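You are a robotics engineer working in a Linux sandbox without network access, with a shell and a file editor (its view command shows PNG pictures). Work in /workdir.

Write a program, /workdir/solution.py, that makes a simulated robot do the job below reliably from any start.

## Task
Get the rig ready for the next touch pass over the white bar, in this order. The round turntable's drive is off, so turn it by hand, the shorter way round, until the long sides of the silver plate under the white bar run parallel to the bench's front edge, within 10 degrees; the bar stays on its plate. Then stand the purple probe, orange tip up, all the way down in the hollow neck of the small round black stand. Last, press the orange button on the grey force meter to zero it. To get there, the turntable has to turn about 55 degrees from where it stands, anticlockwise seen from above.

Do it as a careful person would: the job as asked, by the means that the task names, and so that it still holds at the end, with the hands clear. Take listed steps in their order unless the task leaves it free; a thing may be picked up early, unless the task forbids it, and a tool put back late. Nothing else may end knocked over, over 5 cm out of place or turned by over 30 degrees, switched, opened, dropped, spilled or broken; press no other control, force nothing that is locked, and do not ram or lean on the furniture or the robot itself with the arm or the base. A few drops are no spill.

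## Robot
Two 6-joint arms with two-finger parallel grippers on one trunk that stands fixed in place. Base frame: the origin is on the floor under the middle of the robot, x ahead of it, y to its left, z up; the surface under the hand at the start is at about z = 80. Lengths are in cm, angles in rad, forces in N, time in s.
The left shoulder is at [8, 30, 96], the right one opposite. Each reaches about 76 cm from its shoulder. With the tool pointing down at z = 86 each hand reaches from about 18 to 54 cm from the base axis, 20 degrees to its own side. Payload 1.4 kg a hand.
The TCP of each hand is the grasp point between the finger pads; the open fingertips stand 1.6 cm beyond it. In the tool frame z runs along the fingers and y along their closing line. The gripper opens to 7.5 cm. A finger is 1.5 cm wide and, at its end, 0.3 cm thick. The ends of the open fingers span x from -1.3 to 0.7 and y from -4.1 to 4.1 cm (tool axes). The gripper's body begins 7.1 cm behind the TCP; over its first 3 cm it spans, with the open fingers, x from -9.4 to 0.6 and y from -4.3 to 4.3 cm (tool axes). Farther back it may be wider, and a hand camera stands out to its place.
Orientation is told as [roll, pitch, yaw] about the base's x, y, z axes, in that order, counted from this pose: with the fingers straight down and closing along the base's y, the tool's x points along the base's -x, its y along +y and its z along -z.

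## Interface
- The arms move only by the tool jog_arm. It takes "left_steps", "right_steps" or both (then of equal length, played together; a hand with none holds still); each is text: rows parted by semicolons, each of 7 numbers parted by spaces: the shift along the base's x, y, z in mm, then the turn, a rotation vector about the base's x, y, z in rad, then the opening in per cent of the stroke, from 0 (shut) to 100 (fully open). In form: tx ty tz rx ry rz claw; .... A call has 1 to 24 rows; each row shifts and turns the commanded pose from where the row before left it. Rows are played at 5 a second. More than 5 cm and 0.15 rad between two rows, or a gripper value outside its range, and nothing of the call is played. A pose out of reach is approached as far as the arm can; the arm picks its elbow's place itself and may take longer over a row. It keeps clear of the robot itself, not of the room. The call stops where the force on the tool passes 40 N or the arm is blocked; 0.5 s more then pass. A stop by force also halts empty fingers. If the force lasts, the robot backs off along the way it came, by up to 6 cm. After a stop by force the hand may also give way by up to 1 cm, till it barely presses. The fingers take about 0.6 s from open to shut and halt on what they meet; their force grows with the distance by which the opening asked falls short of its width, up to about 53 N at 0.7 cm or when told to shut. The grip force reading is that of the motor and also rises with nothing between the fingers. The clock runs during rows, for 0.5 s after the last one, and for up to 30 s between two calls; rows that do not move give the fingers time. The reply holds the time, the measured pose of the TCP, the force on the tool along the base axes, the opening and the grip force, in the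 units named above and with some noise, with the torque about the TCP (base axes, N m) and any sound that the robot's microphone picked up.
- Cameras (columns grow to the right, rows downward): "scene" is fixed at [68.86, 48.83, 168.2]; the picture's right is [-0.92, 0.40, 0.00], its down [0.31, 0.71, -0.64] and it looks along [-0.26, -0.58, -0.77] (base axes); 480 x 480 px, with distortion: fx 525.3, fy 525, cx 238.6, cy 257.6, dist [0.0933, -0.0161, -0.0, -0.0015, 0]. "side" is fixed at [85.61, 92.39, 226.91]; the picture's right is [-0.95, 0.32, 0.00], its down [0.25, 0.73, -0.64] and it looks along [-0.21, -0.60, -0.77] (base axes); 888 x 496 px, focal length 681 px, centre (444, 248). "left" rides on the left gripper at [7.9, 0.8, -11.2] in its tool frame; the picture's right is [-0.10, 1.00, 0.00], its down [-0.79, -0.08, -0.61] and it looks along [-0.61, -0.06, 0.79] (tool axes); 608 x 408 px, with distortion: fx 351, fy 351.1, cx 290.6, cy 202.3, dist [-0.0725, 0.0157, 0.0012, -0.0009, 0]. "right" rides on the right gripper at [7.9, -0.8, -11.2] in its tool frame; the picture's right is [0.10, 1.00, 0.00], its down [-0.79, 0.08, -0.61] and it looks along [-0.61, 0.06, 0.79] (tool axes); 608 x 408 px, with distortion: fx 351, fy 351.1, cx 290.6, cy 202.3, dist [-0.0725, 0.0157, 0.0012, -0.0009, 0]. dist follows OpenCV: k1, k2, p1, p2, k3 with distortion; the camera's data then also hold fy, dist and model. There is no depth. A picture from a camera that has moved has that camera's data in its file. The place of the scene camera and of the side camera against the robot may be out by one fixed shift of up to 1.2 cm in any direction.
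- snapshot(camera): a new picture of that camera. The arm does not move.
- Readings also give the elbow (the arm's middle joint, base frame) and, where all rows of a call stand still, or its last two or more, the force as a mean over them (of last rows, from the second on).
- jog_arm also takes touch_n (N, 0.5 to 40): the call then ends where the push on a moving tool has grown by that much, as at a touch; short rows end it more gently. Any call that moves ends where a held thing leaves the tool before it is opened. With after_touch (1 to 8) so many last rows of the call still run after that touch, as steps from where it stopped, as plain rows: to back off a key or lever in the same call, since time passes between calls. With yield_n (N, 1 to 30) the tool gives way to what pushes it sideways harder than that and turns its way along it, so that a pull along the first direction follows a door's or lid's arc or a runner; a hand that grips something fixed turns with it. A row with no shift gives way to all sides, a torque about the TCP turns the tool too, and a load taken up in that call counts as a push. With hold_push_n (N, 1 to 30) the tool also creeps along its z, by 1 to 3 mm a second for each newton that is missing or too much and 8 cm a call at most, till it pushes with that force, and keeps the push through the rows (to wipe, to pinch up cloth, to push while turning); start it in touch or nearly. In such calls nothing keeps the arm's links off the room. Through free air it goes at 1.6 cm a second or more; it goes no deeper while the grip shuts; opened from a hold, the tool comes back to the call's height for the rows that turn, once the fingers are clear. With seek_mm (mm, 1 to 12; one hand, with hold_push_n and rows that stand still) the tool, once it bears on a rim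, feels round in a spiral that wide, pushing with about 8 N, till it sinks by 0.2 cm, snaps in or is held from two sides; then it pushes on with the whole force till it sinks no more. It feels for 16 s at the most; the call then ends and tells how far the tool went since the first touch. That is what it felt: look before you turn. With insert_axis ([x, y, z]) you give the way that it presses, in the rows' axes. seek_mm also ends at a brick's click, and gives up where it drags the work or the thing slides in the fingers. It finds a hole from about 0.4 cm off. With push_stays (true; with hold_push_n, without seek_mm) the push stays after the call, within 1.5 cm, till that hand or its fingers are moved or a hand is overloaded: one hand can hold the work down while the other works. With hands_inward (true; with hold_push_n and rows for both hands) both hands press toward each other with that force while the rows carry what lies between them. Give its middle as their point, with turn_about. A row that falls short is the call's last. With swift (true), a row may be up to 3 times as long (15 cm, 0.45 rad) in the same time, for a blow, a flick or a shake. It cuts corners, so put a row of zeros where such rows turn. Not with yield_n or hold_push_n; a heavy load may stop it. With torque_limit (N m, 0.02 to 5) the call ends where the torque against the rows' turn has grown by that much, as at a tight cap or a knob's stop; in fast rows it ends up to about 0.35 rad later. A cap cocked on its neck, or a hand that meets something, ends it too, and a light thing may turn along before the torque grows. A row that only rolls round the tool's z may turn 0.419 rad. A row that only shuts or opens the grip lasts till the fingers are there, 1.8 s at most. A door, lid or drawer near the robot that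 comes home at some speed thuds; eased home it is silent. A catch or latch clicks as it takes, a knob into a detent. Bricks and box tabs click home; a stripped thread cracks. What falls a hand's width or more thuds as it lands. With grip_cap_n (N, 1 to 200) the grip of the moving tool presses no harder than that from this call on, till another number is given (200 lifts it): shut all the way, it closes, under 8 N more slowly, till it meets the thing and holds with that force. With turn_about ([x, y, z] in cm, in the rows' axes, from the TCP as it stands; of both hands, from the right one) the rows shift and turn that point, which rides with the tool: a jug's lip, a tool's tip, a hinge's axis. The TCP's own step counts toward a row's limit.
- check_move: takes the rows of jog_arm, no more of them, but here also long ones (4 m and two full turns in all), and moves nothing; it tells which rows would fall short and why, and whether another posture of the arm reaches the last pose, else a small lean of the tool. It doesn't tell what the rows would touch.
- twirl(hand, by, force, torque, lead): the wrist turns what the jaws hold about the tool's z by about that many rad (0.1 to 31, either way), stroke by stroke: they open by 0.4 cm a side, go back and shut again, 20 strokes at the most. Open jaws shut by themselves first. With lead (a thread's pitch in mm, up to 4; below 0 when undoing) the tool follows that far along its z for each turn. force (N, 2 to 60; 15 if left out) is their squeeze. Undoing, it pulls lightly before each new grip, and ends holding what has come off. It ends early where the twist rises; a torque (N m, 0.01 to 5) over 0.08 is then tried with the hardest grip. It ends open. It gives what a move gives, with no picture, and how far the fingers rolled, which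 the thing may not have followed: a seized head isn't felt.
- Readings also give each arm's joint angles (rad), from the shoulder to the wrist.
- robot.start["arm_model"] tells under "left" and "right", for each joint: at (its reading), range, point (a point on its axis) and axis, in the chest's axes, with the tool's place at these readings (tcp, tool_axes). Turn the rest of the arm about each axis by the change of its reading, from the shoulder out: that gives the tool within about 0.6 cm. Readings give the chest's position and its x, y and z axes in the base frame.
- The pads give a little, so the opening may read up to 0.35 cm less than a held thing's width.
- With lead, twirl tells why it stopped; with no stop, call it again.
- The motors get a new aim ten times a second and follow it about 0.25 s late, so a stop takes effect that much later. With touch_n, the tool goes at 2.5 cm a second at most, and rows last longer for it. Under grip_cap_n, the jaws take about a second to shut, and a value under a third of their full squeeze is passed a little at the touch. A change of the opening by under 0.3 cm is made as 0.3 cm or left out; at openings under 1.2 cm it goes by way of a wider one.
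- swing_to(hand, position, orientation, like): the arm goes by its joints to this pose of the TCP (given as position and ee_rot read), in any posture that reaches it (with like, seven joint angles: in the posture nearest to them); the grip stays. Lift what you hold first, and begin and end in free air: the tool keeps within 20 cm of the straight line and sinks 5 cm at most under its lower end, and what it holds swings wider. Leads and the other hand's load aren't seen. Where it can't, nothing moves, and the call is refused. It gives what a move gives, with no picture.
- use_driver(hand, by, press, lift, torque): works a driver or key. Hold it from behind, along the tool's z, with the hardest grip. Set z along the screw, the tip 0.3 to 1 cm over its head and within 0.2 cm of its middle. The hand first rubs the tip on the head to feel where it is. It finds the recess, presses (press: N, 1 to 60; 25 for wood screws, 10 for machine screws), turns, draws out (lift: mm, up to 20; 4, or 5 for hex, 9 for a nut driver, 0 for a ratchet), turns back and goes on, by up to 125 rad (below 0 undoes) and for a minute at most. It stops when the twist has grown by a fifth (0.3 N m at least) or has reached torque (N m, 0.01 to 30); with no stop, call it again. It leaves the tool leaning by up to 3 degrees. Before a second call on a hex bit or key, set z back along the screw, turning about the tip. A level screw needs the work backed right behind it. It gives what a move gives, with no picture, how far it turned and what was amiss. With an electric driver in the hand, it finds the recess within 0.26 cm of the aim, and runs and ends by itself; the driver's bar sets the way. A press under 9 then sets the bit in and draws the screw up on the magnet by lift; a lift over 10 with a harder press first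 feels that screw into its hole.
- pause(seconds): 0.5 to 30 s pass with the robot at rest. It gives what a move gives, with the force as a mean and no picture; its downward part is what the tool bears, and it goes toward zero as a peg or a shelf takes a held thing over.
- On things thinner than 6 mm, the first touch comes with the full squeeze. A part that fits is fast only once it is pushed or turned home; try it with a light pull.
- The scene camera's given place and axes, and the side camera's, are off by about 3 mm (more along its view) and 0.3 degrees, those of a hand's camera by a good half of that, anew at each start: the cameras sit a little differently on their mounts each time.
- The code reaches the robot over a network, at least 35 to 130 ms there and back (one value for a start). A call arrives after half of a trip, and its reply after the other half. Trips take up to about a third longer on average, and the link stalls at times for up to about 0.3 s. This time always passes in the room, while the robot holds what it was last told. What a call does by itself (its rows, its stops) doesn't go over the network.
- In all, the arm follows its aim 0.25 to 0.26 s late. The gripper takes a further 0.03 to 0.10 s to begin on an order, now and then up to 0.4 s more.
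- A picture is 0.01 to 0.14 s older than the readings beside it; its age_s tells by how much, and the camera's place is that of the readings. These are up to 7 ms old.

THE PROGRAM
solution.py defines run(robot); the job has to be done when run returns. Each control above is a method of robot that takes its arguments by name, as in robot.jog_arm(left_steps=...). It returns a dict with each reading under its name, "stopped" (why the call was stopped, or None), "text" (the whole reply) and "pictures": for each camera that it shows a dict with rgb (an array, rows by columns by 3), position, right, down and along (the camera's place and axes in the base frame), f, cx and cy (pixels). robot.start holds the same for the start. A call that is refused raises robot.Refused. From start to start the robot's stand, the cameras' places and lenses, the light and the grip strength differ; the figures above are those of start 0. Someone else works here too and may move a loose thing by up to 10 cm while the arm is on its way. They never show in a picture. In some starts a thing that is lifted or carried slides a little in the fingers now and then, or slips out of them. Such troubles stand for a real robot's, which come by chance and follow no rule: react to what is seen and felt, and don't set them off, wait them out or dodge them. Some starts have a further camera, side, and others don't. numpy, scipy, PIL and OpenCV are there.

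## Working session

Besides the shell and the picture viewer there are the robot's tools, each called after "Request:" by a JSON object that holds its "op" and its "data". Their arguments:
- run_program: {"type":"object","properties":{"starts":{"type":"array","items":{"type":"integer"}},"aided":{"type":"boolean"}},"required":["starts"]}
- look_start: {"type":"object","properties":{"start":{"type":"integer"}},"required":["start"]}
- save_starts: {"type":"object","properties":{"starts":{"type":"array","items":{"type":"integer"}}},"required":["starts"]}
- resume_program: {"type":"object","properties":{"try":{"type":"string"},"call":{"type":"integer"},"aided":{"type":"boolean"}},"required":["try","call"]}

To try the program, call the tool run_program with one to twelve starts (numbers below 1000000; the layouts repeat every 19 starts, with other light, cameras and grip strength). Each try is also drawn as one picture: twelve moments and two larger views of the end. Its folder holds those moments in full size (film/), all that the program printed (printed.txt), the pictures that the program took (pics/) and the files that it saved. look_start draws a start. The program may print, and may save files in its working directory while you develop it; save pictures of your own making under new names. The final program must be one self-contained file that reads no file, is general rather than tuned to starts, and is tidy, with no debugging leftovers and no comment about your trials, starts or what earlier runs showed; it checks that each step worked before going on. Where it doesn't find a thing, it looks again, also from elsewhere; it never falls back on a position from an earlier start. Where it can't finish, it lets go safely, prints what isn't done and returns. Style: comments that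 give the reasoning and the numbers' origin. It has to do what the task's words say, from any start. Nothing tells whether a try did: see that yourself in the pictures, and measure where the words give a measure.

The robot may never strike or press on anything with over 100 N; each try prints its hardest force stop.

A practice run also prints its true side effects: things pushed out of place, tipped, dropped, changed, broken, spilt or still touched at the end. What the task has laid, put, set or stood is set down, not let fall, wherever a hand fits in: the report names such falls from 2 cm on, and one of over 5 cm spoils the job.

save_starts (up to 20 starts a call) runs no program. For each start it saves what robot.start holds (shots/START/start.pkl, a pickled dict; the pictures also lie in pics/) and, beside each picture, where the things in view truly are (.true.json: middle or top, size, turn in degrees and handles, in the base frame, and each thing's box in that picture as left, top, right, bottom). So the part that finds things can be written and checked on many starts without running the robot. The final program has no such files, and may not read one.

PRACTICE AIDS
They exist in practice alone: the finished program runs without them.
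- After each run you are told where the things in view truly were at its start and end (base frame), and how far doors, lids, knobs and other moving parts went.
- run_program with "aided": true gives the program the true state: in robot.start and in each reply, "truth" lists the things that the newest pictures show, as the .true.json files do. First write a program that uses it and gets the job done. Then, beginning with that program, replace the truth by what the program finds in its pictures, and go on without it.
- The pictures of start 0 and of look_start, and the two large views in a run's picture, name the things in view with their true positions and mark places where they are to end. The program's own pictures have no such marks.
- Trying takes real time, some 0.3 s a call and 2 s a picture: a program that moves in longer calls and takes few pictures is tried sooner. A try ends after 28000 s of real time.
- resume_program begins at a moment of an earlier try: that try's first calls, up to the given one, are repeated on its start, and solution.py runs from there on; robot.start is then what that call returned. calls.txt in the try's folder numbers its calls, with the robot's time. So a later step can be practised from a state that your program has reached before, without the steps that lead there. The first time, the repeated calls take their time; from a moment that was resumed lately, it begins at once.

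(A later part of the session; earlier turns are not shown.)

View /workdir/v/a.png

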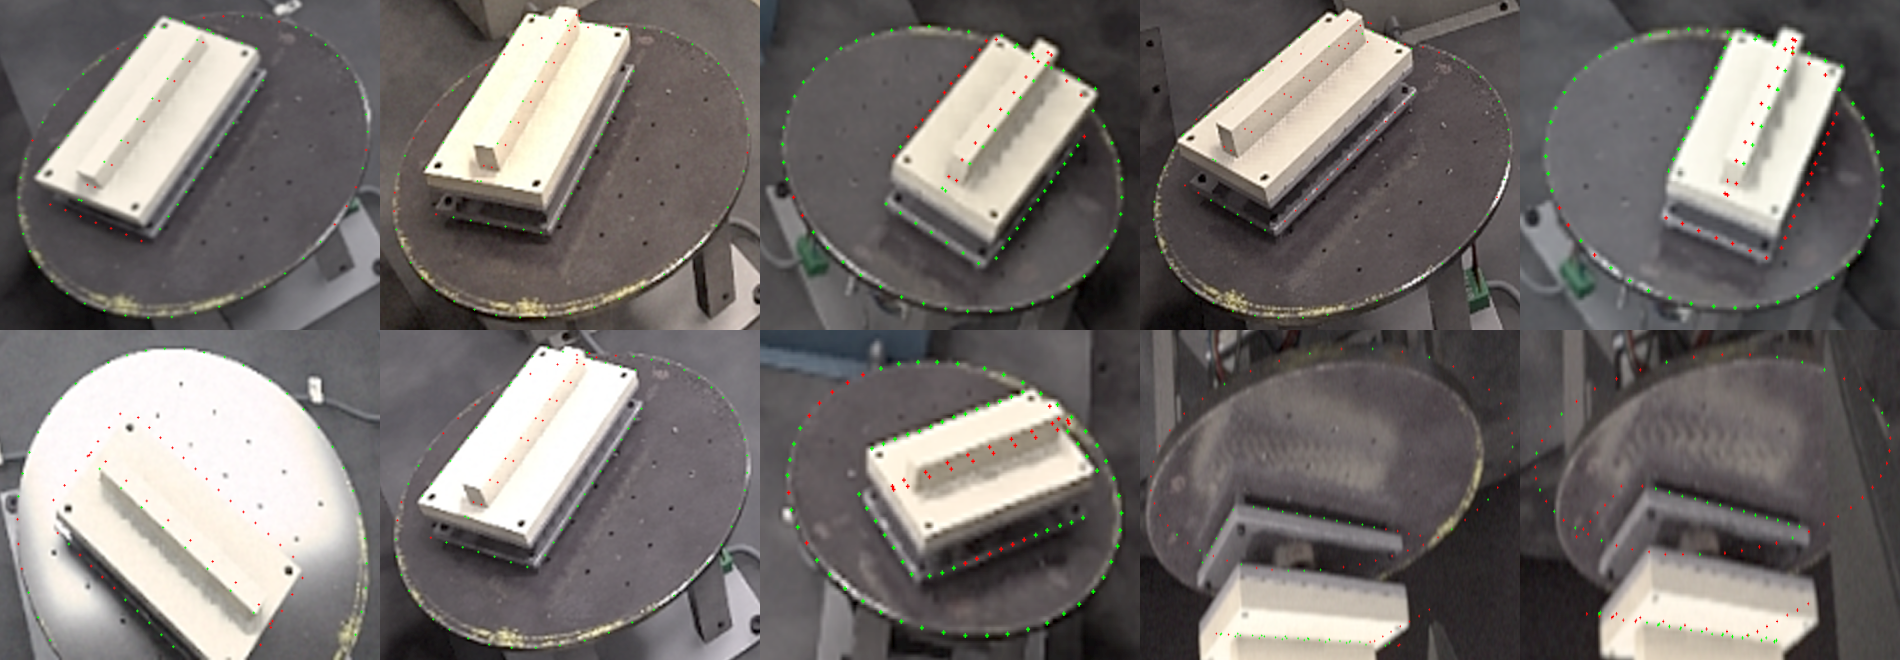

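```bash
cd /workdir && ls -la . dev runs && cat dev/base.py
```

```text
.:
total 52
drwxr-xr-x  8 agent agent 4096 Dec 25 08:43 .
drwxr-xr-x 22 root  root  4096 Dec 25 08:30 ..
drwxr-xr-x  2 agent agent 4096 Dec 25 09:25 dev
-rw-r--r--  1 agent agent  589 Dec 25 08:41 kin0.py
drwxr-xr-x  2 agent agent 4096 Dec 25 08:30 pics
drwxr-xr-x 12 agent agent 4096 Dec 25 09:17 runs
drwxr-xr-x 21 agent agent 4096 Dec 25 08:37 shots
-rw-r--r--  1 agent agent 5327 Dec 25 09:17 solution.py
drwxr-xr-x  3 agent agent 4096 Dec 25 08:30 start0
-rw-r--r--  1 agent agent 1120 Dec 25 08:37 summ.py
drwxr-xr-x  2 agent agent 4096 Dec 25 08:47 v

dev:
total 80
drwxr-xr-x 2 agent agent  4096 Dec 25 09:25 .
drwxr-xr-x 8 agent agent  4096 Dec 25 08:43 ..
-rw-r--r-- 1 agent agent  4003 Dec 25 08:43 base.py
-rw-r--r-- 1 agent agent  1331 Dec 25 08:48 cam.py
-rw-r--r-- 1 agent agent  1323 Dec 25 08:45 e1.py
-rw-r--r-- 1 agent agent  2321 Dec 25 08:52 e2.py
-rw-r--r-- 1 agent agent  2788 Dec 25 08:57 e3.py
-rw-r--r-- 1 agent agent  1769 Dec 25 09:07 e4.py
-rw-r--r-- 1 agent agent  1324 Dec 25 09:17 e5.py
-rw-r--r-- 1 agent agent  5192 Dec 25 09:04 fit.py
-rw-r--r-- 1 agent agent 10526 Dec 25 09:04 lib0.py
-rwxr-xr-x 1 agent agent    97 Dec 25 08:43 mk.sh
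-rw-r--r-- 1 agent agent   796 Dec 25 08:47 mont.py
-rw-r--r-- 1 agent agent  1259 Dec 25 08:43 t1.py
-rw-r--r-- 1 agent agent  2140 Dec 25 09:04 t2.py
-rw-r--r-- 1 agent agent   571 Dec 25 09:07 t3.py
-rw-r--r-- 1 agent agent  2931 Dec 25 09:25 t4.py

runs:
total 48
drwxr-xr-x 12 agent agent 4096 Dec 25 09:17 .
drwxr-xr-x  8 agent agent 4096 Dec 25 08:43 ..
drwxr-xr-x  4 agent agent 4096 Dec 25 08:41 002_start0
drwxr-xr-x  4 agent agent 4096 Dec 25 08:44 003_start0
drwxr-xr-x  4 agent agent 4096 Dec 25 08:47 004_start0
drwxr-xr-x  4 agent agent 4096 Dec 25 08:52 005_start0
drwxr-xr-x  4 agent agent 4096 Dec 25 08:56 006_start0
drwxr-xr-x  4 agent agent 4096 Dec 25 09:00 007_start0
drwxr-xr-x  4 agent agent 4096 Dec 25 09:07 008_start0
drwxr-xr-x  4 agent agent 4096 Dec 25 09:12 009_start0
drwxr-xr-x  4 agent agent 4096 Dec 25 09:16 010_start0
drwxr-xr-x  4 agent agent 4096 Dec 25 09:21 011_start4
import numpy as np, cv2, pickle, os
from scipy.spatial.transform import Rotation as Rot
np.set_printoptions(precision=2,suppress=True,linewidth=160)
X,Y,Z=np.eye(3)
DOWN=np.diag([-1.,1,-1])
SIDE={'left':1,'right':-1}
def unit(v):
    v=np.asarray(v,float); return v/np.linalg.norm(v)
def rot(v): return Rot.from_rotvec(v).as_matrix()
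def rotvec(R): return Rot.from_matrix(R).as_rotvec()
def Rx(a): return rot(X*a)
def Ry(a): return rot(Y*a)
def Rz(a): return rot(Z*a)
rad=np.radians; deg=np.degrees
L1=26.4; L2=np.hypot(6,24.5); BETA=np.arctan2(6,24.5); L3=7.4; WT=np.array([4.4,0,16.625])
LO=np.array([-2.58,-1.535,0.035,-1.535,-1.535,-2.059]); HI=np.array([2.58,2.059,3.054,1.535,1.535,2.059])
def ik(h,p,R):
    W=p-R@WT-np.array([6,30*SIDE[h],96])
    az=np.arctan2(W[1],W[0]); A=Rz(-az)@R
    yaw=np.arcsin(np.clip(A[1,2],-1,1)); th=np.arctan2(A[0,2],A[2,2])%(2*np.pi)
    B=(Ry(th)@Rx(-yaw)).T@A
    roll=np.arctan2(B[1,0],B[0,0])
    u=np.hypot(W[0],W[1])-2-L3*np.sin(th); v=W[2]-L3*np.cos(th)
    c=(u*u+v*v-L1*L1-L2*L2)/(2*L1*L2)
    if abs(c)>1: return None
    e=np.arccos(c); q2=np.arctan2(u,v)-np.arctan2(L2*np.sin(e),L1+L2*c)
    return np.array([az,q2,e+BETA,th-q2-e-BETA,yaw,roll])
def fk(h,q):
    R=Rz(q[0]); p=np.array([6,30.*SIDE[h],96])+R@[2,0,0]
    R=R@Ry(q[1]); p=p+R@[0,0,L1]
    R=R@Ry(q[2]); p=p+R@[-6,0,24.5]
    R=R@Ry(q[3]); p=p+R@[0,0,L3]
    R=R@Rx(-q[4])@Rz(q[5])
    return p+R@WT,R
def margin(q):
    if q is None: return -9
    m=np.minimum(q-LO,HI-q); m[2]=min(m[2],q[2]-BETA-0.25)
    return m.min()
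def tool(heading,tilt,roll=0):
    "fingers lean by tilt from straight down toward heading"
    return Rz(heading)@Ry(-tilt)@DOWN@Rz(roll)
def pose(r,h):
    return np.array(r[h+'_position'],float),Rot.from_euler('xyz',r[h+'_ee_rot']).as_matrix()@DOWN
CAM={'left':np.array([7.9,0.8,-11.2]),'right':np.array([7.9,-0.8,-11.2])}
class Rob:
    def __init__(s,robot):
        s.robot=robot; s.r=robot.start; s.n=0; s.claw={'left':100,'right':100}
    def pose(s,h): return pose(s.r,h)
    def rows(s,h,path,**kw):
        p,R=s.pose(h); rows=[]
        for p2,R2 in path:
            rows.append(' '.join('%.4f'%v for v in [*(10*(p2-p)),*rotvec(R2@R.T),s.claw[h]])); p,R=p2,R2
        for i in range(0,len(rows),24):
            s.r=s.robot.jog_arm(**{h+'_steps':';'.join(rows[i:i+24])},**kw)
            if s.r['stopped']: print('STOP',s.r['stopped']); return False
        return True
    def line(s,h,p2,R2=None,step=2.5,**kw):
        p,R=s.pose(h); R2=R if R2 is None else R2; p2=np.array(p2,float); w=rotvec(R2@R.T)
        n=int(max(1,np.ceil(np.linalg.norm(p2-p)/step),np.ceil(np.linalg.norm(w)/.12)))
        return s.rows(h,[(p+(p2-p)*k/n,rot(w*k/n)@R) for k in range(1,n+1)],**kw)
    def joint(s,h,p2,R2):
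        q=ik(h,*s.pose(h)); q2=ik(h,np.array(p2,float),R2)
        assert margin(q2)>0,(q2,margin(q2))
        n=1
        while True:
            path=[fk(h,q+(q2-q)*k/n) for k in range(n+1)]
            if all(np.linalg.norm(a[0]-b[0])<3.5 and np.linalg.norm(rotvec(a[1]@b[1].T))<.13 for a,b in zip(path,path[1:])): break
            n+=1
        return s.rows(h,path[1:])
    def settle(s,h,p2,R2,tol=.15,n=4):
        for _ in range(n):
            p,R=s.pose(h)
            if np.linalg.norm(p-p2)<tol and np.linalg.norm(rotvec(R2@R.T))<.012: break
            s.line(h,p2,R2)
    def grip(s,h,c,n=3,**kw):
        s.claw[h]=c; s.r=s.robot.jog_arm(**{h+'_steps':';'.join(['0 0 0 0 0 0 %f'%c]*n)},**kw)
    def snap(s,cam,tag=''):
        r=s.robot.snapshot(camera=cam); pic=r['pictures'][cam]
        pickle.dump(dict(pic=pic,cam=cam,read={k:v for k,v in s.r.items() if k not in('pictures','text')},truth=r.get('truth'),tag=tag),open('s%03d_%s_%s.pkl'%(s.n,cam,tag),'wb')); s.n+=1
        return pic
    def show(s,tag,h):
        r=s.r; print(tag,r['t'],r[h+'_position'],r[h+'_ee_rot'],'F',r[h+'_contact_force'],'T',r[h+'_wrist_torque'],'w',r[h+'_width'],r[h+'_finger_force'],r['stopped'])
def truth(r): return {t['name']:t for t in r['truth']}
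```

```bash
cd /workdir && cat dev/cam.py dev/fit.py dev/mk.sh dev/mont.py
```

```text
class Cam:
    def __init__(s,pic):
        s.rgb=np.asarray(pic['rgb']); s.p=np.array(pic['position'],float)
        u,_,vt=np.linalg.svd(np.c_[pic['right'],pic['down'],pic['along']]); s.R=u@vt
        s.K=np.array([[pic['f'],0,pic['cx']],[0,pic.get('fy',pic['f']),pic['cy']],[0,0,1.]])
        s.dist=np.array(pic.get('dist',np.zeros(5)),float)
    def proj(s,P):
        q=(np.asarray(P,float)-s.p)@s.R; x=q[...,0]/q[...,2]; y=q[...,1]/q[...,2]
        k1,k2,p1,p2,k3=s.dist; r2=x*x+y*y; g=1+r2*(k1+r2*(k2+r2*k3))
        return np.stack([s.K[0,0]*(x*g+2*p1*x*y+p2*(r2+2*x*x))+s.K[0,2],s.K[1,1]*(y*g+p1*(r2+2*y*y)+2*p2*x*y)+s.K[1,2]],-1)
    def ray(s,uv):
        uv=np.asarray(uv,float); n=cv2.undistortPoints(uv.reshape(-1,1,2),s.K,s.dist).reshape(uv.shape)
        d=np.concatenate([n,np.ones(n.shape[:-1]+(1,))],-1)@s.R.T
        return d/np.linalg.norm(d,axis=-1,keepdims=True)
    def plane(s,uv,z):
        d=s.ray(uv); return s.p+d*((z-s.p[2])/d[...,2])[...,None]
def circ(c,r,n=48):
    a=np.linspace(0,2*np.pi,n,endpoint=False); return np.array(c)+r*np.c_[np.cos(a),np.sin(a),0*a]
def dots(im,uv,col=(0,255,0),k=1,r=1):
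    for u in np.reshape(uv,(-1,2)):
        if np.all(np.abs(u)<5000): cv2.circle(im,(int(round((u[0]+.5)*k-.5)),int(round((u[1]+.5)*k-.5))),r,col,-1)
def load(f): return pickle.load(open(f,'rb'))
def norm(v): return np.linalg.norm(v,axis=-1,keepdims=True)
def across(a):
    u=unit(np.cross(a,X if abs(a[0])<.8 else Y)); return u,np.cross(a,u)
def channels(rgb):
    r,g,b=np.moveaxis(rgb.astype(np.float32),-1,0)
    return {'grey':np.log((r+g+b)/3+8)*60,'purple':(r+b)/2-g,'orange':r-b,'teal':g-r}
class Outline:
    "points P with tangent T and outward O; ch: channel; sg: +1 if channel rises outward"
    def __init__(s,eye): s.eye=eye; s.parts=[]
    def add(s,P,T,O,ch,sg,name=''): s.parts.append((P,T+0*P,O+0*P,ch,sg,name))
    def frame(s,c,a):
        v=s.eye-c; u=v-a*(v@a); d=np.linalg.norm(u); u=u/d; return u,np.cross(a,u),d
    def arc(s,c,a,r,lo,hi,n,ch,sg,name=''):
        u,w,_=s.frame(c,a); t=rad(np.linspace(lo,hi,n))[:,None]
        O=u*np.cos(t)+w*np.sin(t); s.add(c+r*O,np.cross(a,O),O,ch,sg,name)
    def sides(s,c,a,r,s0,s1,n,ch,sg,name=''):
        u,w,d=s.frame(c,a); k=min(r/d,.99)
        for e in (1,-1):
            O=u*k+e*w*np.sqrt(1-k*k); s.add(c+r*O+np.linspace(s0,s1,n)[:,None]*a,a,O,ch,sg,name)
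    def dome(s,c,a,r,n,ch,sg,name=''):
        v=s.eye-c; d=np.linalg.norm(v); v=v/d; u=unit(a-v*(a@v)); w=np.cross(v,u); k=r/d
        t=rad(np.linspace(-80,80,n))[:,None]; O=(u*np.cos(t)+w*np.sin(t))
        s.add(c+r*(O*np.sqrt(1-k*k)+v*k),np.cross(v,O),O,ch,sg,name)
    def end(s,c,a,r,n,ch,sg,name=''):
        "the outline's part at a cylinder's end that faces along a"
        s.arc(c,a,r,*((-70,70) if (s.eye-c)@a<0 else (110,250)),n,ch,sg,name)
    def arrays(s):
        return [np.concatenate([p[i] for p in s.parts]) for i in range(3)]
    def each(s,i): return np.concatenate([[p[i]]*len(p[0]) for p in s.parts])
def edge_search(cam,o,width,visible=None):
    P,T,O=o.arrays(); uv=cam.proj(P); t=cam.proj(P+.01*T)-uv; t/=norm(t)+1e-12
    n=t[:,::-1]*[1,-1]; n*=np.where(np.sum(n*(cam.proj(P+.01*O)-uv),1)<0,-1,1)[:,None]
    s=np.arange(-width-1,width+1.01,.5); ch=o.each(3); sg=o.each(4)
    grid=(uv[:,None,None]+s[None,:,None,None]*n[:,None,None]+np.array([-1.5,0,1.5])[None,None,:,None]*t[:,None,None]).astype(np.float32)
    prof=np.zeros((len(P),len(s)),np.float32)
    for c in set(ch):
        g=grid[ch==c]; prof[ch==c]=cv2.remap(cam.ch[c],g.reshape(len(g),-1,2),None,cv2.INTER_LINEAR,borderMode=cv2.BORDER_REPLICATE).reshape(len(g),-1,3).mean(2)
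    g=prof[:,4:]-prof[:,:-4]; g=np.where(sg[:,None]==0,np.abs(g),g*sg[:,None]); s=s[2:-2]
    k=np.argmax(g*(1-.4*(s/width)**2),1); kk=np.clip(k,1,len(s)-2); i=np.arange(len(P))
    a,b,c=g[i,kk-1],g[i,kk],g[i,kk+1]
    off=s[kk]+.5*np.clip(.5*(a-c)/np.minimum(a-2*b+c,-1e-6),-1,1)
    H,W=cam.rgb.shape[:2]
    seen=(uv[:,0]>2)&(uv[:,0]<W-3)&(uv[:,1]>2)&(uv[:,1]<H-3)&((P-cam.p)@cam.R[:,2]>1)
    if visible is not None: seen&=visible(P,uv)
    return uv,n,off,np.where((k==kk)&seen,b,0),seen
def fit(views,x0,sigma,widths,floor=3.,mean=None):
    "views: list of (cam, model(x,eye)->Outline, visible)"
    x=np.array(x0,float); mean=x.copy() if mean is None else np.array(mean,float); sigma=np.array(sigma,float)
    for width in widths:
        found=[edge_search(c,m(x,c.p),width,v) for c,m,v in views]
        uv,n,off,st,seen=[np.concatenate(z) for z in zip(*found)]
        w0=np.clip((st-floor)/(2*floor),0,1)
        J=np.stack([np.sum(n*(np.concatenate([c.proj(m(x+e,c.p).arrays()[0]) for c,m,v in views])-uv),1)/1e-4 for e in np.eye(len(x))*1e-4],1)
        J[~seen]=0; dx=np.zeros(len(x))
        for sc in (width,width/2,width/3,max(.6,width/4),max(.6,width/5)):
            w=w0/(1+((off-J@dx)/sc)**2)**2/max(.7,width/4)**2
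            Hs=J.T@(w[:,None]*J)+np.diag(sigma**-2.)
            dx=np.linalg.solve(Hs,J.T@(w*off)+(mean-x)/sigma**2)
        x=x+dx
    res=off-J@dx; good=(w0>.3)&(np.abs(res)<1.)
    return dict(x=x,cov=np.linalg.inv(Hs),good=good,seen=seen,res=res,uv=uv,n=n,off=off,st=st,share=good.sum()/max(seen.sum(),1))
def prep(pic):
    c=Cam(pic); c.ch={k:cv2.GaussianBlur(v,(0,0),.7) for k,v in channels(c.rgb).items()}; return c
def draw(cam,r,k=3,pad=20,sl=slice(None)):
    uv=r['uv'][sl]; g=r['good'][sl]; sn=r['seen'][sl]
    im=cv2.resize(cam.rgb,None,fx=k,fy=k,interpolation=cv2.INTER_CUBIC)
    dots(im,uv[g],(0,255,0),k); dots(im,uv[~g&sn],(255,0,0),k)
    u=uv[sn] if sn.any() else uv
    x0,y0=np.maximum(u.min(0)-pad,0).astype(int)*k; x1,y1=(u.max(0)+pad).astype(int)*k
    return im[y0:y1,x0:x1]
def stand_model(c,a,eye,d):
    o=Outline(eye); rb,hb,hn,rn,rh,ht=d
    o.arc(c,a,rb,-65,65,14,'grey',1,'foot')
    o.arc(c+a*hb,a,rb,-65,65,14,'grey',-1,'brim')
    o.arc(c+a*hb,a,rb,85,140,7,'grey',0,'back'); o.arc(c+a*hb,a,rb,-140,-85,7,'grey',0,'back')
    o.arc(c+a*hn,a,rn,-70,70,8,'grey',1,'neckfoot')
    o.sides(c,a,rn,hn+.3,ht-.6,7,'grey',1,'neck')
    o.arc(c+a*ht,a,rh,-170,170,20,'grey',1,'mouth')
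    return o
def probe_model(c,a,eye,d):
    o=Outline(eye); r,s1,s2,s3,rt=d
    o.sides(c,a,r,.4,s1-.4,16,'purple',-1,'body'); o.end(c,-a,r,9,'purple',-1,'butt'); o.end(c+a*s1,a,r,9,'purple',-1,'top')
    o.end(c+a*s2,-a,rt,9,'orange',-1,'tipfoot'); o.sides(c,a,rt,s2+.2,s3-rt,4,'orange',-1,'tipside'); o.dome(c+a*(s3-rt),a,rt,11,'orange',-1,'dome')
    return o
def tilted(a0,x):
    u,v=across(a0); return unit(a0+u*x[0]+v*x[1])
#!/bin/bash
# concatenates dev parts into solution.py
cd /workdir/dev; cat "$@" > ../solution.py
import sys,pickle,glob,cv2,numpy as np
def mont(ims,out,cols=3,scale=1.0,gamma=0.7):
    h=max(i.shape[0] for i in ims); w=max(i.shape[1] for i in ims)
    rows=(len(ims)+cols-1)//cols
    M=np.zeros((rows*h,cols*w,3),np.uint8)
    for k,i in enumerate(ims): M[k//cols*h:k//cols*h+i.shape[0],k%cols*w:k%cols*w+i.shape[1]]=i
    M=(255*(M/255.)**gamma).astype(np.uint8)
    if scale!=1: M=cv2.resize(M,None,fx=scale,fy=scale,interpolation=cv2.INTER_AREA if scale<1 else cv2.INTER_CUBIC)
    cv2.imwrite(out,M[:,:,::-1])
if __name__=='__main__':
    ims=[]
    for f in sys.argv[3:]:
        d=pickle.load(open(f,'rb')); im=np.ascontiguousarray(d['pic']['rgb']).copy()
        cv2.putText(im,f.split('/')[-1][:-4],(5,15),0,.5,(0,255,0),1); ims.append(im)
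    mont(ims,sys.argv[1],int(sys.argv[2]))
```

View /workdir/start0/pics/000_scene.png

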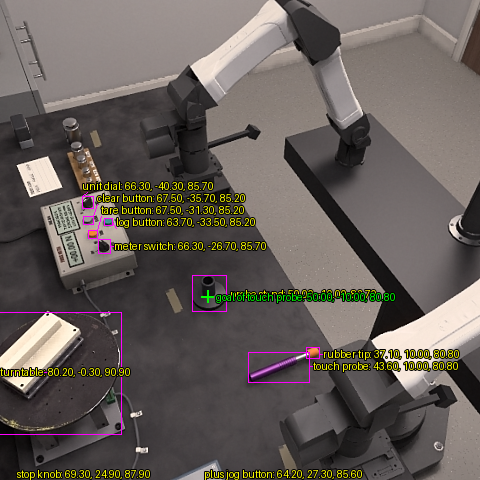

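View /workdir/start0/pics/000_side.png

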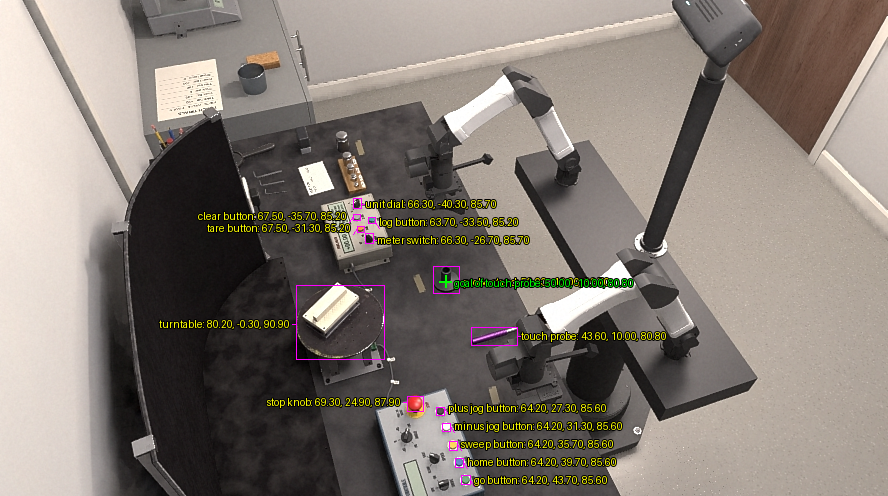

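```bash
cd /workdir && cat dev/t4.py dev/e3.py dev/e5.py && ls runs/004_start0 && python dev/mont.py v/m.png 3 runs/004_start0/s00[0-8]*.pkl && ls shots/0 shots/0/pics && cat shots/0/pics/*scene*.true.json | head -c 5000
```

```text
from lib0 import *
from mont import mont
import glob
log=load('../runs/011_start4/log.pkl')
def jac(h,q):
    p,R=fk(h,q); J=[]
    for e in np.eye(6)*1e-5:
        p2,R2=fk(h,q+e); J.append(np.r_[(p2-p)/100,rotvec(R2@R.T)]/1e-5)
    return np.array(J).T
for h in SIDE:
    L=[l for l in log if l[0]==h][1:-1]
    tau=np.array([jac(h,l[2]).T@np.r_[l[4],l[5]] for l in L]); lag=np.array([l[2]-l[1] for l in L])
    print(h,[('%.0f'%np.polyfit(lag[:,j],tau[:,j],1)[0],'%.2f'%np.corrcoef(lag[:,j],tau[:,j])[0,1]) for j in range(6)])
def box_edges(o,c,A,half,z0,z1,name):
    "silhouette-ish edges of a box"
    for k in range(4):
        n=A[:,k%2]*(1 if k<2 else -1); t=A[:,1-k%2]; hn,ht=half[k%2],half[1-k%2]
        facing=(o.eye-c-n*hn)@n>0; s=np.linspace(-.85,.85,max(3,int(half0[name][1-k%2]*2)))[:,None]*ht
        o.add(c+n*hn+t*s+Z*(z0 if facing else z1),t,n if not facing else n-Z,'grey',-1 if name=='slab' else 0,name)
half0={'slab':(7,3.7),'ridge':(5.5,.7)}
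def table(c,ang,eye,d,disc=True):
    o=Outline(eye); A=Rz(ang); L,W,z0,z1,off,r,l,w,z2=d; m=c-A[:,1]*off
    box_edges(o,m,A,(L,W),z0,z1,'slab')
    for e in (1,-1): o.add(m+A[:,1]*e*w+A[:,0]*np.linspace(-.85,.85,8)[:,None]*l+Z*z2,A[:,0],A[:,1]*e,'grey',0,'ridge')
    for e in (1,-1): o.add(m+A[:,0]*e*l+A[:,1]*np.linspace(-.4,.4,2)[:,None]*w+Z*z2,A[:,1],A[:,0]*e,'grey',0,'ridge')
    o.arc(c,Z,r,-175,175,50,'grey',0,'rim')
    return o
d0=np.array([7,3.7,2.6,4,2.2,11,5.5,.7,5.6])
cams=[];cs=[]
for i,n in [(3,'scene'),(15,'scene'),(17,'scene'),(13,'side'),(5,'scene'),(9,'scene'),(14,'scene'),(1,'scene')]:
    import json
    c=prep(load(f'../shots/{i}/start.pkl')['pictures'][n]); T={t['name']:t for t in json.load(open(f'../shots/{i}/pics/000_{n}.true.json'))['things']}
    p=np.array(T['turntable']['pivot']); r=fit([(c,lambda x,e:table(x[:3],x[3],e,d0),None)],[*p,rad(35)],[1,1,.01,.01],[8,6,4,3,3]); cams.append(c); cs.append(r['x'][:3])
for f,p0,w in [('004_start0/s002*',[84,-1,92.5],0),('004_start0/s001*',[83,-1,93],0)]:
    c=prep(load(glob.glob('../runs/'+f)[0])['pic']); 
    true=np.array([80,0,91.]); uv={'s002*':(300,95),'s001*':(312,190)}[f[-5:]]
    v=unit(true-c.p); v2=c.ray(np.array(uv,float)); c.R=rot(np.cross(v2,v))@c.R
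    cams.append(c); cs.append(true)
n=len(cams)
def mk(i):
    def m(x,e):
        y=x[9+6*i:15+6*i]; Rr=rot(y[3:]); o=table(np.zeros(3),rad(35),Rr.T@(e-y[:3]),x[:9])
        o.parts=[(P@Rr.T+y[:3],T@Rr.T,O@Rr.T,*z) for P,T,O,*z in o.parts]; return o
    return m
views=[(c,mk(i),None) for i,c in enumerate(cams)]
x0=np.r_[d0,np.ravel([[*p,0,0,0] for p in cs])]
sig=np.r_[[.5]*4,.01,[.5]*4,[.8,.8,.6,.004,.004,.004]*(n-2),[1.5,1.5,1.5,.07,.07,.05]*2]
r=fit(views,x0,sig,[8,8,6,5,4,3,3,2,2]); print(r['x'][:9],r['share']); print(r['x'][9:].reshape(-1,6))
N=len(r['uv'])//n
mont([cv2.resize(draw(c,r,3,6,slice(i*N,i*N+N)),(380,330),interpolation=cv2.INTER_AREA) for i,c in enumerate(cams)],'../v/a.png',5,gamma=.7)
def run(robot):
    b=Rob(robot); T=truth(robot.start)
    c=np.array(T['turntable']['pivot']); h='left'
    def tt(): return truth(b.r)['turntable']['now']
    def jog(d,n=1,**kw):
        b.r=robot.jog_arm(**{h+'_steps':';'.join(['%f %f %f 0 0 0 %f'%(*(10*np.array(d)/n),b.claw[h])]*n)},**kw)
    def sh(tag): print(tag,b.r[h+'_position'],b.r[h+'_contact_force'],tt())
    b.line('left',[40,30,96]); b.line('right',[40,-30,96]); b.grip(h,0)
    R=tool(rad(-22),rad(72)); tip=np.array([.5,0,1.6])
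    at=lambda ph,z: c+8.5*np.array([np.cos(rad(ph)),np.sin(rad(ph)),0])+Z*z-R@tip
    b.joint(h,at(135,6)-8*X,R); b.line(h,at(135,4),R); b.settle(h,at(135,3),R); b.show('above',h); b.snap(h,'above')
    for k in range(7): jog(-Z); sh('dn')
    b.snap('scene','touch'); b.snap(h,'touch')
    for k in range(6): jog(at(145+10*k,0)-at(135+10*k,0),2); sh('arc')
    b.snap(h,'dragged')
    jog(8*Z,4); sh('up'); b.snap('scene','turned')
    b.line(h,b.pose(h)[0]-12*X+3*Z)
    b.joint(h,[36,34,98],tool(0,rad(10)))
    h='right'; a=rad(35)
    b.grip(h,50)
    g=np.array(T['touch probe']['centre']); g[0]=T['touch probe']['centre'][0]-.6
    R=tool(0,a); gp=np.array([.1,0,1.2])
    b.joint(h,g-R@gp+8*Z,R); b.line(h,g-R@gp+3*Z,R); b.settle(h,g-R@gp+2*Z,R)
    jog(-2.8*Z,4)
    b.grip(h,0,5)
    def pr(tag):
        t=truth(b.r); p,R=b.pose(h)
        c=np.array(t['touch probe']['centre']); d=unit(np.array(t['rubber tip']['centre'])-c)
        print(tag,c-6.4*d,t['touch probe']['tilt'],'z',p[2],b.r[h+'_contact_force'],t['probe stand']['centre'],t['probe stand']['tilt']); return c-6.4*d,d
    b.line(h,b.pose(h)[0]+12*Z)
    st=np.array(T['probe stand well']['top'])
    dt=np.array([np.cos(a),0,-np.sin(a)]); nt=np.array([np.sin(a),0,np.cos(a)]); TT=np.c_[dt,np.cross(nt,dt),nt]
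    n=Rz(rad(-45))@X; R=np.c_[Z,np.cross(n,Z),n]@TT.T
    p=st+Z*(7+4.7+3)-R@gp
    b.joint(h,p,R); b.settle(h,p,R); b.snap(h,'over')
    for k in range(3):
        bt,d=pr('al'); jog(st+Z*6+[.5,0,0]-bt)
    for k in range(3): jog(-Z); pr('rim')
    b.snap(h,'rim')
    for k in range(4): jog(-.2*X); pr('slide')
    b.snap(h,'in')
    for k in range(5): jog(-Z); pr('dn')
    b.snap(h,'down'); b.snap('scene','down')
    jog(.7*Z); b.grip(h,45); pr('open'); b.snap(h,'open')
    jog(-6*n+2*Z,4); pr('back'); b.snap(h,'back'); jog(10*Z-3*n,4); b.snap(h,'back2')
    b.grip(h,0)
    bt=np.array(T['tare button']['handles'][0]); R=tool(0,rad(45))
    b.joint(h,[40,-30,104],tool(0,rad(20)))
    b.joint(h,bt+5*Z-R@tip,R); b.settle(h,bt+2.5*Z-R@tip,R); b.snap(h,'btn')
    for k in range(7): jog(-.7*Z); print(b.r[h+'_position'],b.r[h+'_contact_force'],truth(b.r)['tare button']['now'],[l for l in b.r['text'].split('\n') if 'sound' in l or 'hear' in l])
    b.snap(h,'pressed'); jog(8*Z,4); b.snap(h,'after')
def run(robot):
    b=Rob(robot); rng=np.random.default_rng(0); log=[]
    a=rad(35); dt=np.array([np.cos(a),0,-np.sin(a)]); nt=np.array([np.sin(a),0,np.cos(a)]); TT=np.c_[dt,np.cross(nt,dt),nt]
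    n=Rz(rad(-45))@X; Ri=np.c_[Z,np.cross(n,Z),n]@TT.T
    for h,goal in (('right',(np.array([47,-10,100.]),Ri)),('left',(np.array([64,12,104.]),tool(rad(-15),rad(70))))):
        cmd=list(b.pose(h))
        def send(qs):
            rows=[]
            for q in qs:
                p,R=fk(h,q); rows.append(' '.join('%.5f'%v for v in [*(10*(p-cmd[0])),*rotvec(R@cmd[1].T),100])); cmd[:]=p,R
            for i in range(0,len(rows),24): b.r=robot.jog_arm(**{h+'_steps':';'.join(rows[i:i+24])})
            log.append((h,q,ik(h,*b.pose(h)),b.r[h+'_joint angles'],b.r[h+'_contact_force'],b.r[h+'_wrist_torque'],b.r['t'],b.r['stopped']))
        q0=ik(h,*cmd); q1=ik(h,cmd[0]+8*Z,cmd[1]); q2=ik(h,*goal)
        send(np.r_[np.linspace(q0,q1,5),np.linspace(q1,q2,23)[1:]]); q=q2.copy()
        for k in range(3): send([q])
        for sg in (1,-1,-1,1):
            for k in range(9): q=q+sg*.004; send([q])
            send([q]*4)
        for k in range(25):
            qo=q; q=q2+rng.normal(0,.015,6); send([(q+qo)/2,q])
            if k%5==0: send([q])
        send(np.linspace(q,q1,23))
    pickle.dump(log,open('log.pkl','wb'))
calls.txt
film
film.png
pics
printed.txt
s000_left_over.pkl
s001_left_tt1.pkl
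s002_left_tt2.pkl
s003_left_tt3.pkl
s004_left_tt4.pkl
s005_left_tt5.pkl
s006_left_pr0.pkl
s007_left_pr1.pkl
s008_left_pr2.pkl
s009_left_pr3.pkl
s010_left_park.pkl
s011_right_over.pkl
s012_right_st1.pkl
s013_right_bt1.pkl
s014_right_bt2.pkl
s015_right_shut.pkl
s016_scene_end.pkl
solution.py
shots/0:
pics
start.pkl

shots/0/pics:
000_left.json
000_left.png
000_left.true.json
000_right.json
000_right.png
000_right.true.json
000_scene.json
000_scene.png
000_scene.true.json
000_side.json
000_side.png
000_side.true.json
{"time_s": 0.0, "things": [{"name": "turntable", "centre": [80.2, -0.3, 90.9], "handles": [[74.3, 8.2, 90.7]], "moves": "turns", "axis": [0.0, 0.0, 1.0], "pivot": [80.0, 0.0, 91.0], "now": 35.0, "shut_open": [0.0, 90.0], "box": [-18, 312, 121, 434]}, {"name": "touch probe", "centre": [43.6, 10.0, 80.8], "size": [1.6, 1.6, 12.8], "yaw": -90.0, "tilt": 90, "foot_top_z": [80.0, 81.6], "box": [248, 352, 309, 382]}, {"name": "probe stand well", "top": [50.0, -10.0, 80.8], "size": [2.0, 2.0], "yaw": -90.0}, {"name": "tare button", "centre": [67.5, -31.3, 85.2], "handles": [[67.5, -31.3, 85.6]], "moves": "slides", "axis": [0.0, 0.0, -1.0], "now": -0.0, "shut_open": [0.0, 0.4], "box": [88, 230, 97, 238]}, {"name": "rubber tip", "centre": [37.1, 10.0, 80.8], "size": [1.6, 1.6, 2.2], "yaw": -90.0, "tilt": 90, "foot_top_z": [80.0, 81.6], "box": [306, 347, 319, 358]}, {"name": "probe stand", "centre": [50.0, -10.0, 82.7], "size": [6.8, 6.8, 5.5], "yaw": -90.0, "tilt": 0, "foot_top_z": [80.0, 85.5], "box": [192, 275, 226, 311]}, {"name": "minus jog button", "centre": [64.2, 31.3, 85.6], "handles": [[64.2, 31.3, 86.0]], "moves": "slides", "axis": [0.0, 0.0, -1.0], "now": -0.0, "shut_open": [0.0, 0.4]}, {"name": "log button", "centre": [63.7, -33.5, 85.2], "handles": [[63.7,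 -33.5, 85.6]], "moves": "slides", "axis": [0.0, 0.0, -1.0], "now": -0.0, "shut_open": [0.0, 0.4], "box": [104, 218, 112, 225]}, {"name": "plus jog button", "centre": [64.2, 27.3, 85.6], "handles": [[64.2, 27.3, 86.0]], "moves": "slides", "axis": [0.0, 0.0, -1.0], "now": -0.0, "shut_open": [0.0, 0.4], "box": [204, 494, 216, 509]}, {"name": "sweep button", "centre": [64.2, 35.7, 85.6], "handles": [[64.2, 35.7, 86.0]], "moves": "slides", "axis": [0.0, 0.0, -1.0], "now": -0.0, "shut_open": [0.0, 0.4]}, {"name": "home button", "centre": [64.2, 39.7, 85.6], "handles": [[64.2, 39.7, 86.0]], "moves": "slides", "axis": [0.0, 0.0, -1.0], "now": -0.0, "shut_open": [0.0, 0.4]}, {"name": "meter switch", "centre": [66.3, -26.7, 85.7], "handles": [[66.3, -26.7, 86.2]], "moves": "turns", "axis": [0.0, 0.0, -1.0], "pivot": [66.3, -26.7, 84.8], "now": 60.0, "shut_open": [0.0, 60.0], "box": [98, 239, 110, 253]}, {"name": "go button", "centre": [64.2, 43.7, 85.6], "handles": [[64.2, 43.7, 86.0]], "moves": "slides", "axis": [0.0, 0.0, -1.0], "now": -0.0, "shut_open": [0.0, 0.4]}, {"name": "clear button", "centre": [67.5, -35.7, 85.2], "handles": [[67.5, -35.7, 85.6]], "moves": "slides", "axis": [0.0, 0.0, -1.0], "now": -0.0, "shut_open": [0.0, 0.4], "box": [83, 216, 93, 224]}, {"name": "unit dial", "centre": [66.3, -40.3, 85.7], "handles": [[66.3, -40.3, 86.2]], "moves": "turns", "axis": [0.0, 0.0, -1.0], "pivot": [66.3, -40.3, 84.8], "now": -40.0, "shut_open": [-40.0, 40.0], "box": [82, 196, 93, 208]}, {"name": "stop knob", "centre": [69.3, 24.9, 87.9], "handles": [[69.3, 24.9, 88.3]], "moves": "slides", "axis": [0.0, 0.0, -1.0], "now": 0.0, "shut_open": [0.0, 0.8], "box": [157, 482, 182, 509]}]}
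```

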